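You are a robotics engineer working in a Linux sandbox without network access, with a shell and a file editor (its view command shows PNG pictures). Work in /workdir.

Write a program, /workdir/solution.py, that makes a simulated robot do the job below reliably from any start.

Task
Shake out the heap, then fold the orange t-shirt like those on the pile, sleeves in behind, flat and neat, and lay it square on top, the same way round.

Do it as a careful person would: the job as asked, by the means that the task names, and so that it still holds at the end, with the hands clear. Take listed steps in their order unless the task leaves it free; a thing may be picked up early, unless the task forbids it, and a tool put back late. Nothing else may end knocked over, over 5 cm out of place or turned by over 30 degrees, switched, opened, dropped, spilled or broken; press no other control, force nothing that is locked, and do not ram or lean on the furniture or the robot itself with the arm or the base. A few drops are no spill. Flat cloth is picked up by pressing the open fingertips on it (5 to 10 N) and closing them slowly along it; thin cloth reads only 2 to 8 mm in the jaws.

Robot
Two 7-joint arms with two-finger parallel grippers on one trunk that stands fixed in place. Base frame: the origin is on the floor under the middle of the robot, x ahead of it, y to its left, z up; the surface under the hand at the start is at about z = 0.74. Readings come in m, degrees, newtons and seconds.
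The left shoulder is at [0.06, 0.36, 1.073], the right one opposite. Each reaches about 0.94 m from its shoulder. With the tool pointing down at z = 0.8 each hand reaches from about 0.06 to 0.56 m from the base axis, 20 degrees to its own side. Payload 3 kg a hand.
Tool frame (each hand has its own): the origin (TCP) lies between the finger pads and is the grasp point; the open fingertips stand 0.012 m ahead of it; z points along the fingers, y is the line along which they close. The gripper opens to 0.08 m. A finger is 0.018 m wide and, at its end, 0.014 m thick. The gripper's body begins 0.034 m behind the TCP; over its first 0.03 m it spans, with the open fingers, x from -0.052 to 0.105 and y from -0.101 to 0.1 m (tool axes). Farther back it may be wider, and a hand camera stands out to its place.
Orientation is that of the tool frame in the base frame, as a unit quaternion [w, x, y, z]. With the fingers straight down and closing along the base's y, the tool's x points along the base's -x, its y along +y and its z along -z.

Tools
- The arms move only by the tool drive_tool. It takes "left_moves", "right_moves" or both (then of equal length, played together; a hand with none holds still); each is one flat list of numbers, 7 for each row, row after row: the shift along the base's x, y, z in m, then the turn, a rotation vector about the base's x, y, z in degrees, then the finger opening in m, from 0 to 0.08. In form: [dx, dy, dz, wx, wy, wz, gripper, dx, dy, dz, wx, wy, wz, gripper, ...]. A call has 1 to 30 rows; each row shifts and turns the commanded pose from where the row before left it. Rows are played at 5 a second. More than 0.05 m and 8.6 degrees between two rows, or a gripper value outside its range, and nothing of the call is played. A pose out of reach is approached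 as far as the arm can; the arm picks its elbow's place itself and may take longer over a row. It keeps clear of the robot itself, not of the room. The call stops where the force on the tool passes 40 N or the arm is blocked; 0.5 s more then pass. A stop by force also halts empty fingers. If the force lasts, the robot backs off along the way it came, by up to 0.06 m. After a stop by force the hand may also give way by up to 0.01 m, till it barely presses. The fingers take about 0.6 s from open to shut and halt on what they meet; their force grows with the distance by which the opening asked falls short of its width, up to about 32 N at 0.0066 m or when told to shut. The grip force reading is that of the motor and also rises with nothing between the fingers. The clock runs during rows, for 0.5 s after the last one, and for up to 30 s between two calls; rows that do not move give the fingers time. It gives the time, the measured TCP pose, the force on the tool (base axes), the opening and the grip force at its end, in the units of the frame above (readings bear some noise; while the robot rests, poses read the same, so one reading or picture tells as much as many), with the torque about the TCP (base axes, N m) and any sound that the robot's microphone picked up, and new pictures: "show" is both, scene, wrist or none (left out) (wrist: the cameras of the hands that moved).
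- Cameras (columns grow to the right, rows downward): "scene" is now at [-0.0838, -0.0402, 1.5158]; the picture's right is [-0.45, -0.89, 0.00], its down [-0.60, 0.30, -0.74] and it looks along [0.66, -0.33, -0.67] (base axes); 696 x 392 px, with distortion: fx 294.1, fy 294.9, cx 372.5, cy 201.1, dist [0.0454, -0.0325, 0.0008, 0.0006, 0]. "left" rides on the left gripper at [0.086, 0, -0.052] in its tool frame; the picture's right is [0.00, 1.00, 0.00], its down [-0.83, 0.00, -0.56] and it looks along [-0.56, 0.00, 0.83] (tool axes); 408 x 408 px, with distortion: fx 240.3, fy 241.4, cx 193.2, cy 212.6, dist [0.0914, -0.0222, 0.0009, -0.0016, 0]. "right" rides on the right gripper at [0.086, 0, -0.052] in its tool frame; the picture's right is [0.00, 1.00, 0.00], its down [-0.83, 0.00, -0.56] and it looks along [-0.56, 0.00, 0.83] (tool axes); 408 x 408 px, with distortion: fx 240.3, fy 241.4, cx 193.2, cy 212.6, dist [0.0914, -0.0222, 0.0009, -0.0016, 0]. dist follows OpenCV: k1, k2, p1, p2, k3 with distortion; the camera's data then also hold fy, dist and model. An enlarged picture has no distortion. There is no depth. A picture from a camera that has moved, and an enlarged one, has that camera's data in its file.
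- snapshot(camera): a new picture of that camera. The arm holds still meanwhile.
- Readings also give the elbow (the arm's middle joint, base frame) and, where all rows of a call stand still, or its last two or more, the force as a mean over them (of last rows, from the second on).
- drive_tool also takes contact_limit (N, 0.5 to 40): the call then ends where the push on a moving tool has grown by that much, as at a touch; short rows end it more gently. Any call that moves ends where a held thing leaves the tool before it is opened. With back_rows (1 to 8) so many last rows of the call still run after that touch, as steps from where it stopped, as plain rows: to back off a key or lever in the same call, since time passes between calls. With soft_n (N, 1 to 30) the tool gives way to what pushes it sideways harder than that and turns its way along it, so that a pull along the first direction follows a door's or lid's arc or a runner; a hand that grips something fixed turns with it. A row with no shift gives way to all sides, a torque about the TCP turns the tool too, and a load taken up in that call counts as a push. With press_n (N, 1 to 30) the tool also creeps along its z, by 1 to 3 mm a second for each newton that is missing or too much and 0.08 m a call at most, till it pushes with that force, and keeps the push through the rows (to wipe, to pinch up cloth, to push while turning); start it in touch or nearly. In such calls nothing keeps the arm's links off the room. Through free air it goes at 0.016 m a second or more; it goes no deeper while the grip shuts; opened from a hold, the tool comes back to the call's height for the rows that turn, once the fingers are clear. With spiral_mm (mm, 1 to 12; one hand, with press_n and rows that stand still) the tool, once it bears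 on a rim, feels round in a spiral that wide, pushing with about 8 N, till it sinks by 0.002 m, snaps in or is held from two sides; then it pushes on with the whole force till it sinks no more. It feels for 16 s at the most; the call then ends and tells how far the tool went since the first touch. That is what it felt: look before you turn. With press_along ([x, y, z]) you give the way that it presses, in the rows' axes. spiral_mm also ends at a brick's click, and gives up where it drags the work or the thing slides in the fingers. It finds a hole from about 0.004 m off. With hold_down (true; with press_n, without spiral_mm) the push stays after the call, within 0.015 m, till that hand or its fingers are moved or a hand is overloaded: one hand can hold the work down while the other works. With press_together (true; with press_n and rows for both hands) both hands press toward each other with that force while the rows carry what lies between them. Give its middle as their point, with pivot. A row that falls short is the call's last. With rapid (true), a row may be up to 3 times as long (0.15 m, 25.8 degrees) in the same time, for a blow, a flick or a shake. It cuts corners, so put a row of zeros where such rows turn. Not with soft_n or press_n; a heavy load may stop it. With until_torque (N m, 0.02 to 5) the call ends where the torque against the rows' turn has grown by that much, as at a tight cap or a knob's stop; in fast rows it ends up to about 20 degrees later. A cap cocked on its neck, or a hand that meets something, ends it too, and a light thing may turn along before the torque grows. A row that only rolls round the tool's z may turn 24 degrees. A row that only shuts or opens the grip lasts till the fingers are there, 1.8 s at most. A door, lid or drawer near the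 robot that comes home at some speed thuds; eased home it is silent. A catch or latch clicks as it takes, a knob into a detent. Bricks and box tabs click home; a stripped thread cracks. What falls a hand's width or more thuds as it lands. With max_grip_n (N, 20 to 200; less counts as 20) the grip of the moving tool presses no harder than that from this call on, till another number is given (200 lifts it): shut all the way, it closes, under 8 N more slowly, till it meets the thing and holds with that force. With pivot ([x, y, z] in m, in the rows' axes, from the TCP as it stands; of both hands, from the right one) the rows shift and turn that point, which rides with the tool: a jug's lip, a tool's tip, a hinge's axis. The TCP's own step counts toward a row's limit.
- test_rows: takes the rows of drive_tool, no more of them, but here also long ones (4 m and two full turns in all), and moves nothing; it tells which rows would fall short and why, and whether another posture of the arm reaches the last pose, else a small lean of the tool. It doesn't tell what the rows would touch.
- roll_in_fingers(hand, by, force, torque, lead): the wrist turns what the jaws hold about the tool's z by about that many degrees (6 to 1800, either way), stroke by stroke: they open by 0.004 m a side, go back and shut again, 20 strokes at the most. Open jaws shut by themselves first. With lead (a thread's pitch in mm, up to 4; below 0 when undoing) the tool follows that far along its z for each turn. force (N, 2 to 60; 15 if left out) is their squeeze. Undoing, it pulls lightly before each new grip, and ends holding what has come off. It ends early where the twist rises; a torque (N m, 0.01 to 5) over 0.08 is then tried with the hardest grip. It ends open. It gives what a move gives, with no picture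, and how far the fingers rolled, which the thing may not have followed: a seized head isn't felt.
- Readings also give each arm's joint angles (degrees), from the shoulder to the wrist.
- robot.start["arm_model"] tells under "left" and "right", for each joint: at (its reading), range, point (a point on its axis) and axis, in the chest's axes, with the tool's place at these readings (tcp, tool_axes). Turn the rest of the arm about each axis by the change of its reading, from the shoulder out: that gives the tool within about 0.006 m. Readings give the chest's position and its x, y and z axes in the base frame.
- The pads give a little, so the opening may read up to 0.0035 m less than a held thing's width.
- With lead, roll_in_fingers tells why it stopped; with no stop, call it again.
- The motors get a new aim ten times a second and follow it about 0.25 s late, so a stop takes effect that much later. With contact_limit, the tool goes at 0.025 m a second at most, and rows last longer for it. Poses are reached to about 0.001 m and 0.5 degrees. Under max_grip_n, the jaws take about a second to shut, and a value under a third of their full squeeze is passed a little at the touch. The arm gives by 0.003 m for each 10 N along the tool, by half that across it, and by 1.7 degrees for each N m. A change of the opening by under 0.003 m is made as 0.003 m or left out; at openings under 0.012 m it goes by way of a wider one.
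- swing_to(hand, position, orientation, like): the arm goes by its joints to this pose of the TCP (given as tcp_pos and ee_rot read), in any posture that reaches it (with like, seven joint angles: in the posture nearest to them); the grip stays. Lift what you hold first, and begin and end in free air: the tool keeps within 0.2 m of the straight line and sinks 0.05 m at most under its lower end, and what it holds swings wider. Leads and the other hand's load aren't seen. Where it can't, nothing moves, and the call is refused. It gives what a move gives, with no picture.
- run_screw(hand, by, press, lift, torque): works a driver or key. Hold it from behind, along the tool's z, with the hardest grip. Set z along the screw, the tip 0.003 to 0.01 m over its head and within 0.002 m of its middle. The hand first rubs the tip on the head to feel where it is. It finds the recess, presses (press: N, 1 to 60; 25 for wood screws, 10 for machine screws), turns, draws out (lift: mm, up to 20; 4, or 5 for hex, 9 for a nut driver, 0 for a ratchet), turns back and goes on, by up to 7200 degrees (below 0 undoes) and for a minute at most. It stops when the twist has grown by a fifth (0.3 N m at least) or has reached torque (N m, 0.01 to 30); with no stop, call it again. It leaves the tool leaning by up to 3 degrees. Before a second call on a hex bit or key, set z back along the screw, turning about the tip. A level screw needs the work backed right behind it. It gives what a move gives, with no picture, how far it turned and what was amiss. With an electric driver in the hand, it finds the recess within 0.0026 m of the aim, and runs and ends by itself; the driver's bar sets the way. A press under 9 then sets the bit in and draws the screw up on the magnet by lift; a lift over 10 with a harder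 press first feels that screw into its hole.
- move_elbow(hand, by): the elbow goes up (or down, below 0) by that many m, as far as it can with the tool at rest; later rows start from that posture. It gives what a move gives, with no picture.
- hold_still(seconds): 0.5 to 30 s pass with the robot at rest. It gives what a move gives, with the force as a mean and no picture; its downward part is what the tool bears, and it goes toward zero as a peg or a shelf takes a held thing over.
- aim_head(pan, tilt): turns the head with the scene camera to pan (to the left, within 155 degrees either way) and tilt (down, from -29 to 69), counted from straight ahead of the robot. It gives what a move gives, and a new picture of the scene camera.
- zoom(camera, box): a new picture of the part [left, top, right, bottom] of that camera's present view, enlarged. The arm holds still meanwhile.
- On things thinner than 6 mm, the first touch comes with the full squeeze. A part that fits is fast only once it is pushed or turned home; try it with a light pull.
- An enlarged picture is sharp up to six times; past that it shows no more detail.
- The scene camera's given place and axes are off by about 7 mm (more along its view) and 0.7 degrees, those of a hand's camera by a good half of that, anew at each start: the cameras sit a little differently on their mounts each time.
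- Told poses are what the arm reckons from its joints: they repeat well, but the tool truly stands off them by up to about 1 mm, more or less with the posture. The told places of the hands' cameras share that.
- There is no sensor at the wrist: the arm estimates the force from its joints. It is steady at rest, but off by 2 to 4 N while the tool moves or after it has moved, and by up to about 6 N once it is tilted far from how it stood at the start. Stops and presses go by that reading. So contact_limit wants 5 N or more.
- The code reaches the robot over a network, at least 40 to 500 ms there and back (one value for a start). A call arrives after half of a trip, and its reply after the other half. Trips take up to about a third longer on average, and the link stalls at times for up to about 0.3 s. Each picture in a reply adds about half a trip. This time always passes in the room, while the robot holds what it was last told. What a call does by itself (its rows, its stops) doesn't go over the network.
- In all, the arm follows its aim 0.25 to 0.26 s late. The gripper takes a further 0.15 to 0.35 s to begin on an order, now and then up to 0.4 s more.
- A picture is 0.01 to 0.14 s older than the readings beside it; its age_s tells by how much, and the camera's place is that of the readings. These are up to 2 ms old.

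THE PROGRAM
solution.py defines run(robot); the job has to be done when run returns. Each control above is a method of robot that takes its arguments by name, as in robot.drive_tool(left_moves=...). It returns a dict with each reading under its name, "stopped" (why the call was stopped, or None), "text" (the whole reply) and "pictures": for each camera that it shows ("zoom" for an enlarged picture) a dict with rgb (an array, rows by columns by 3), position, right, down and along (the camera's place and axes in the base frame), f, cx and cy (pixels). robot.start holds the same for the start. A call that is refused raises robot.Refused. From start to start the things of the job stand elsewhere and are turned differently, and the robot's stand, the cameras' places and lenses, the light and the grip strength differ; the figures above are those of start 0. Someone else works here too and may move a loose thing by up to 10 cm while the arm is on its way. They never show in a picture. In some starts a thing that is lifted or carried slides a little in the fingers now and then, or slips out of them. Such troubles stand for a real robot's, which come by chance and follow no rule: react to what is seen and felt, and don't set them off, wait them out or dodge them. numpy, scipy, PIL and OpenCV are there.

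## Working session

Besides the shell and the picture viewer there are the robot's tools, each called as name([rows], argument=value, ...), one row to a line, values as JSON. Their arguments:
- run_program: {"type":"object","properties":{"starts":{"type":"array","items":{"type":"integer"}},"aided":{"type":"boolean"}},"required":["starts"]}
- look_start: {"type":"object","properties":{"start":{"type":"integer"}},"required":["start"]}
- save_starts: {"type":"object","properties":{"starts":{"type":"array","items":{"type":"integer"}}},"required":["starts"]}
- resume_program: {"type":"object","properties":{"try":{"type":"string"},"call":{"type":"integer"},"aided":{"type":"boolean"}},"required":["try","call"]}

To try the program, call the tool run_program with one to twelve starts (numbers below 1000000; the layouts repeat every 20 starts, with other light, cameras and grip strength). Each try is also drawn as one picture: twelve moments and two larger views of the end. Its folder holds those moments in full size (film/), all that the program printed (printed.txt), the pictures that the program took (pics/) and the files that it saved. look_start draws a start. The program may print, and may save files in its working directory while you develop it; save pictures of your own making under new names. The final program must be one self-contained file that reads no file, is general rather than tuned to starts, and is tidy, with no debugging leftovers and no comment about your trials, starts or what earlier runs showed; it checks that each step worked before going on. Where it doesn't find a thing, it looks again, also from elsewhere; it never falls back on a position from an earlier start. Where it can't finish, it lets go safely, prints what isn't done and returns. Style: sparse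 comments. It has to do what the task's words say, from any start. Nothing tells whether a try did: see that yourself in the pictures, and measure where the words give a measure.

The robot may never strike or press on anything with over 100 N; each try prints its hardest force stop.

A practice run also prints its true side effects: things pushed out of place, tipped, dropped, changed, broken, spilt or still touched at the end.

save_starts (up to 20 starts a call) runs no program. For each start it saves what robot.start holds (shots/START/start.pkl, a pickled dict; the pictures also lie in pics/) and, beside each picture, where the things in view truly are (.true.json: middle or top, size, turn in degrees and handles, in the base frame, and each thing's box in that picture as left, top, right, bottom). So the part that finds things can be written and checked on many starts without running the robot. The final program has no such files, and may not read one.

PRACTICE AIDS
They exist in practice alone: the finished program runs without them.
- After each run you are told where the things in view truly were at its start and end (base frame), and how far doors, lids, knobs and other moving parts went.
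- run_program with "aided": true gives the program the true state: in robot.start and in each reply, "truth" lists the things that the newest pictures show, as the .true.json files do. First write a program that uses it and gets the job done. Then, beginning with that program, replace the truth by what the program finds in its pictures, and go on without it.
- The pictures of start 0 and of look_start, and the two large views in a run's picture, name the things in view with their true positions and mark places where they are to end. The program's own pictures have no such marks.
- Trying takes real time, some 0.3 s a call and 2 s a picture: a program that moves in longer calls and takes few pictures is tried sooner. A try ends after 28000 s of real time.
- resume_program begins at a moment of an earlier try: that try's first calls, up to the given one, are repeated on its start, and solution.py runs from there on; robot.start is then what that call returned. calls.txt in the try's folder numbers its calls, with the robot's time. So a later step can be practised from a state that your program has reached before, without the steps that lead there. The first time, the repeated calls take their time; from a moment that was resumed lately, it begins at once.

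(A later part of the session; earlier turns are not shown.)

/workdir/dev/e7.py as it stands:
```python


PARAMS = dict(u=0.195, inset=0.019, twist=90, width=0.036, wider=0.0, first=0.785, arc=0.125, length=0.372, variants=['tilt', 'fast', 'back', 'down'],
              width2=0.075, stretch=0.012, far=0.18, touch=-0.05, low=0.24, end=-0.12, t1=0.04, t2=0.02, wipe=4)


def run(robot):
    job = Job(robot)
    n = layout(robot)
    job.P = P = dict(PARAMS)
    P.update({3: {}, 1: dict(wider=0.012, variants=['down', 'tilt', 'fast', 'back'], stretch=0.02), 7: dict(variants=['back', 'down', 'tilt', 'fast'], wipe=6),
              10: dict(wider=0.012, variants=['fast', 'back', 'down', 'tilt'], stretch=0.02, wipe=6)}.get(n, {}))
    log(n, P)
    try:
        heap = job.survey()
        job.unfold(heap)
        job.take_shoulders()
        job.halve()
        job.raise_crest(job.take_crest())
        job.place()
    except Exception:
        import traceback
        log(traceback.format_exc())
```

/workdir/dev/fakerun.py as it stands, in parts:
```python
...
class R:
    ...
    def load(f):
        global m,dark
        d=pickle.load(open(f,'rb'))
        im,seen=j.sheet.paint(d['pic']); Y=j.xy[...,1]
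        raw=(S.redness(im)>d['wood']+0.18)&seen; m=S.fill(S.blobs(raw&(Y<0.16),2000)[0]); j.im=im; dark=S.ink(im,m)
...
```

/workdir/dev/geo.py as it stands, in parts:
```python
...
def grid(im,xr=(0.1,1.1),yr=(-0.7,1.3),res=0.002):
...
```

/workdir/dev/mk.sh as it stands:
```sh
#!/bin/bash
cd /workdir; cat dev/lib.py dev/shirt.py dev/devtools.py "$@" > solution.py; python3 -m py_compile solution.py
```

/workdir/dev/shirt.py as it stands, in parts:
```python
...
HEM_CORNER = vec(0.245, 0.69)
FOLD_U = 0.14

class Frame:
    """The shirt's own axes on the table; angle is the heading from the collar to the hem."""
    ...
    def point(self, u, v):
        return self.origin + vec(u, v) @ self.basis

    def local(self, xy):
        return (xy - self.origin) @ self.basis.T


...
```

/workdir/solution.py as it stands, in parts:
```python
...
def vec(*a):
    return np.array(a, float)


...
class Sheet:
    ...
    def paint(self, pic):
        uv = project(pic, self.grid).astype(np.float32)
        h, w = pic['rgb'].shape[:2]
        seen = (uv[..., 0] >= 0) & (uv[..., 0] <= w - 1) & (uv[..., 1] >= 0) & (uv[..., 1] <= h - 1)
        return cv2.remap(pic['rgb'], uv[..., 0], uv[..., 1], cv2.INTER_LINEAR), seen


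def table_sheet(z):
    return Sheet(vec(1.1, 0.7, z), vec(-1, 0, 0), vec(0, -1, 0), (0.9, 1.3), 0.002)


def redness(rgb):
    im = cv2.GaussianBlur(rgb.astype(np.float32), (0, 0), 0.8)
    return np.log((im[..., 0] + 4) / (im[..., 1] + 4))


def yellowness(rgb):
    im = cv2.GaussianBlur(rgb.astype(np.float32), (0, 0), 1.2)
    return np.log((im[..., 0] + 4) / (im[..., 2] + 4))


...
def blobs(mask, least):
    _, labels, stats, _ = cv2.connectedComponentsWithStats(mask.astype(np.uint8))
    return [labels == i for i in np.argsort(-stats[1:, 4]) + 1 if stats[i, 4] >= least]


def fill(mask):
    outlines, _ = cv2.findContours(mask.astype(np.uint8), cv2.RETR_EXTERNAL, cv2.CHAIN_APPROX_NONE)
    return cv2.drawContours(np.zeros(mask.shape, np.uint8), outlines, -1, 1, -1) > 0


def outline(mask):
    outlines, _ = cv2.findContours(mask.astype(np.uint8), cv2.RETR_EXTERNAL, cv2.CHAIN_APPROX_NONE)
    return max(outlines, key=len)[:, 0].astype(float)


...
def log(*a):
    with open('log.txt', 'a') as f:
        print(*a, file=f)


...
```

View /tmp/a.png

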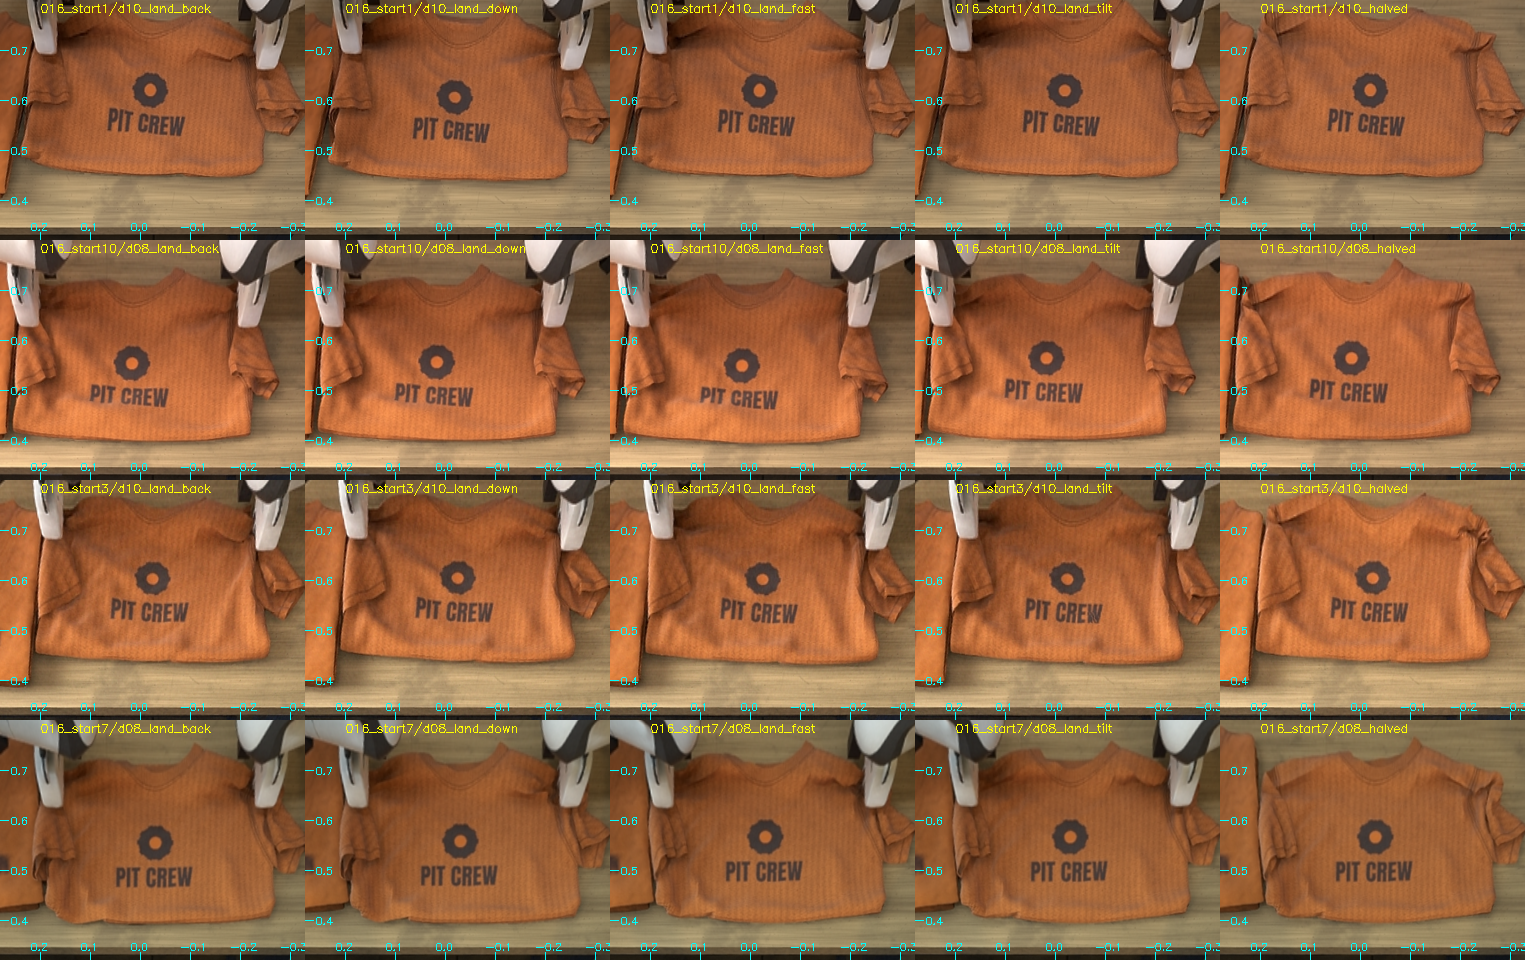

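View /tmp/b.png

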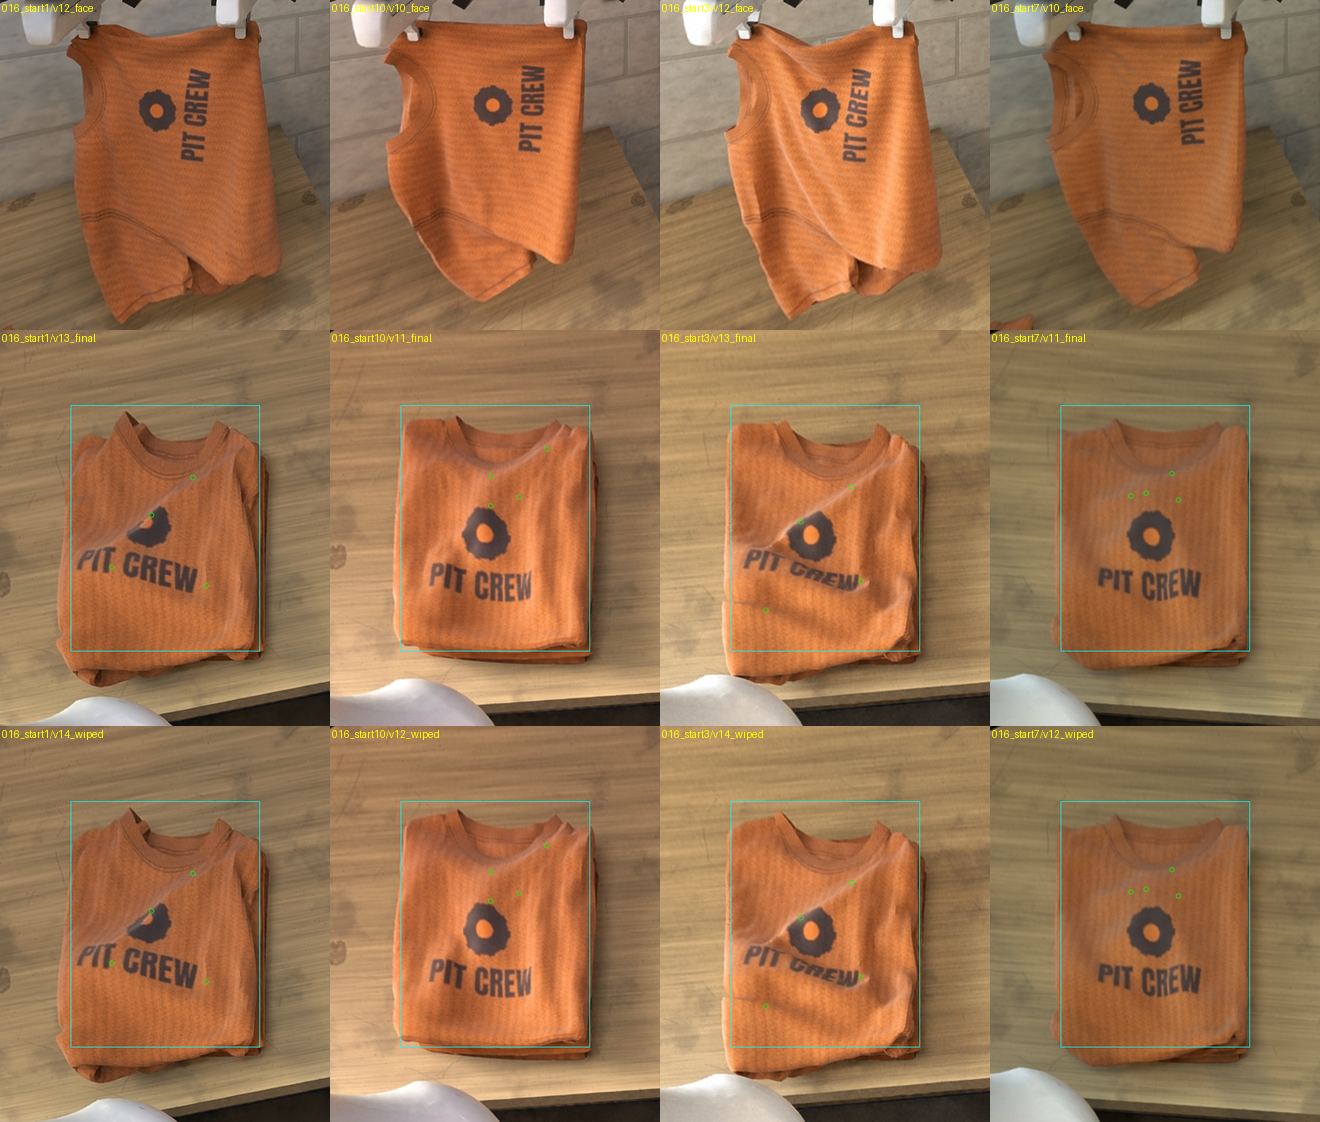

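```bash
cd /workdir && cat >> dev/shirt.py <<'E'


def find_pile(sheet, mask):
    """The frame (u to the left, v to the collar) of the pile's top shirt, from the two edges that face away from the head."""
    rim = sheet.point(outline(mask))[:, :2]
    centre, (width, length), angle = cv2.minAreaRect(rim.astype(np.float32))
    if abs(min(width, length) - FOLDED[0]) > 0.06 or abs(max(width, length) - FOLDED[1]) > 0.06:
        return None
    frame = Frame(vec(*centre), (angle + 45) % 90 - 45)
    for _ in range(3):
        u, v = frame.local(rim).T
        left, far = (u > 0.08) & (abs(v) < 0.12), (v > 0.08) & (abs(u) < 0.11)
        slope, side = np.polyfit(v[left], u[left], 1)
        frame = Frame(frame.point(side - PILE_RIM[0], np.mean(v[far]) - PILE_RIM[1]), frame.angle + np.degrees(slope))
    return frame
E
sed -i 's/^FOLD_U = 0.14/FOLD_U = 0.14\nFOLDED = vec(0.28, 0.365)\nPILE_RIM = vec(0.135, 0.147)\nPILE_TOP = 0.039/' dev/shirt.py
dev/mk.sh dev/job6.py dev/e7.py
cat > /tmp/pv.py <<'E'
import sys,glob,pickle; sys.path.insert(0,'/workdir')
from solution import *
E=[]
for f in sorted(glob.glob('runs/008_*/d00_survey.pkl')+glob.glob('runs/016_*/d00_survey.pkl')):
    d=pickle.load(open(f,'rb'))
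    ps=[o for o in d['truth'] if o['name'].startswith('folded')]
    top=max(ps,key=lambda o:o['centre'][2]); T=Frame(vec(*top['centre'][:2]),top['yaw']+90)
    sh=table_sheet(d['z']+PILE_TOP); im,seen=sh.paint(d['head']); X,Y=sh.grid[...,0],sh.grid[...,1]
    wood=np.median(redness(im)[seen & (X > 0.4) & (X < 1.0) & (Y > -0.35) & (Y < 0.6)])
    fs=[find_pile(sh,m) for m in blobs(fill((redness(im)>wood+0.18)&seen),2000)]
    fr=[x for x in fs if x][0]
    sh=table_sheet(d['z']); im,seen=sh.paint(d['head']); top=fill(blobs(seen&(yellowness(im)>0.25),5000)[0]); xy=sh.grid[...,:2]
    ex=np.median([xy[:,c,0][top[:,c]].min() for c in range(250,450,10)]); ey=np.median([xy[r,:,1][top[r]].min() for r in range(150,340,10)])
    E.append([*T.local(fr.origin),fr.angle-T.angle]); print(f[5:16],len(fs),sum(x is not None for x in fs),np.round(E[-1],4),round(ex,3),round(ey,3))
print(np.mean(E,0),np.std(E,0))
E
python3 /tmp/pv.py
```

```text
008_start0/ 2 2 [-1.8000e-03  3.0000e-03  2.1033e+00] 0.29 -0.598
008_start1/ 2 2 [-3.2000e-03  2.0000e-03  2.4247e+00] 0.284 -0.542
008_start10 2 1 [-4.2000e-03  9.0000e-04  2.3113e+00] 0.274 -0.598
008_start11 2 1 [-1.7000e-03  2.0000e-03  2.0418e+00] 0.21 -0.598
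008_start14 2 1 [-0.0034 -0.      2.7161] 0.286 -0.578
008_start2/ 2 1 [-3.8000e-03  1.1000e-03  1.9076e+00] 0.306 -0.562
008_start3/ 2 2 [-3.7000e-03 -2.0000e-04  2.4001e+00] 0.273 -0.598
008_start4/ 2 2 [-7.3000e-03  6.0000e-04  2.0783e+00] 0.292 -0.598
008_start5/ 2 1 [-1.7000e-03 -3.0000e-04  2.5385e+00] 0.216 -0.598
008_start6/ 2 2 [-2.6000e-03 -6.0000e-04  2.3096e+00] 0.272 -0.598
008_start7/ 2 1 [-3.0000e-03 -1.6000e-03  2.0301e+00] 0.282 -0.598
008_start8/ 2 2 [-2.3000e-03  3.0000e-04  2.2286e+00] 0.318 -0.382
016_start1/ 2 2 [-3.000e-03  2.000e-03  2.356e+00] 0.284 -0.542
016_start10 2 1 [-4.4000e-03  9.0000e-04  2.2958e+00] 0.274 -0.598
016_start3/ 2 2 [-3.4000e-03  2.0000e-04  2.3328e+00] 0.274 -0.598
016_start7/ 2 1 [-2.9000e-03 -1.6000e-03  2.0624e+00] 0.282 -0.598
[-3.27712242e-03  5.50466372e-04  2.25855609e+00] [0.00132262 0.00125439 0.20546162]
```

```bash
cd /workdir && cat > /tmp/pv.py <<'E'
import sys,glob,pickle; sys.path.insert(0,'/workdir')
from solution import *
def table_edges(sheet, im):
    shade = cv2.GaussianBlur(np.log(im[..., :2].sum(-1) + 10.0), (0, 0), 1) + yellowness(im)
    x, y = sheet.grid[:, 0, 0], sheet.grid[0, :, 1]
    near = np.gradient(np.median(shade[:, abs(y) < 0.2], 1)) * (abs(x - 0.38) < 0.1)
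    right = np.gradient(np.median(shade[abs(x - 0.7) < 0.25], 0)) * (abs(y + 0.38) < 0.09)
    return x[np.argmin(near)], y[np.argmin(right)]
for f in sorted(glob.glob('runs/008_*/d00_survey.pkl')):
    d=pickle.load(open(f,'rb'))
    sh=table_sheet(d['z']); im,seen=sh.paint(d['head'])
    print(f[5:16],np.round(table_edges(sh,im),3),end='; ')
E
python3 /tmp/pv.py
```

```text
008_start0/ [ 0.336 -0.382]; 008_start1/ [ 0.336 -0.38 ]; 008_start10 [ 0.334 -0.38 ]; 008_start11 [ 0.336 -0.38 ]; 008_start14 [ 0.334 -0.382]; 008_start2/ [ 0.336 -0.38 ]; 008_start3/ [ 0.334 -0.38 ]; 008_start4/ [ 0.336 -0.38 ]; 008_start5/ [ 0.334 -0.38 ]; 008_start6/ [ 0.332 -0.38 ]; 008_start7/ [ 0.336 -0.38 ]; 008_start8/ [ 0.334 -0.38 ]; 
```

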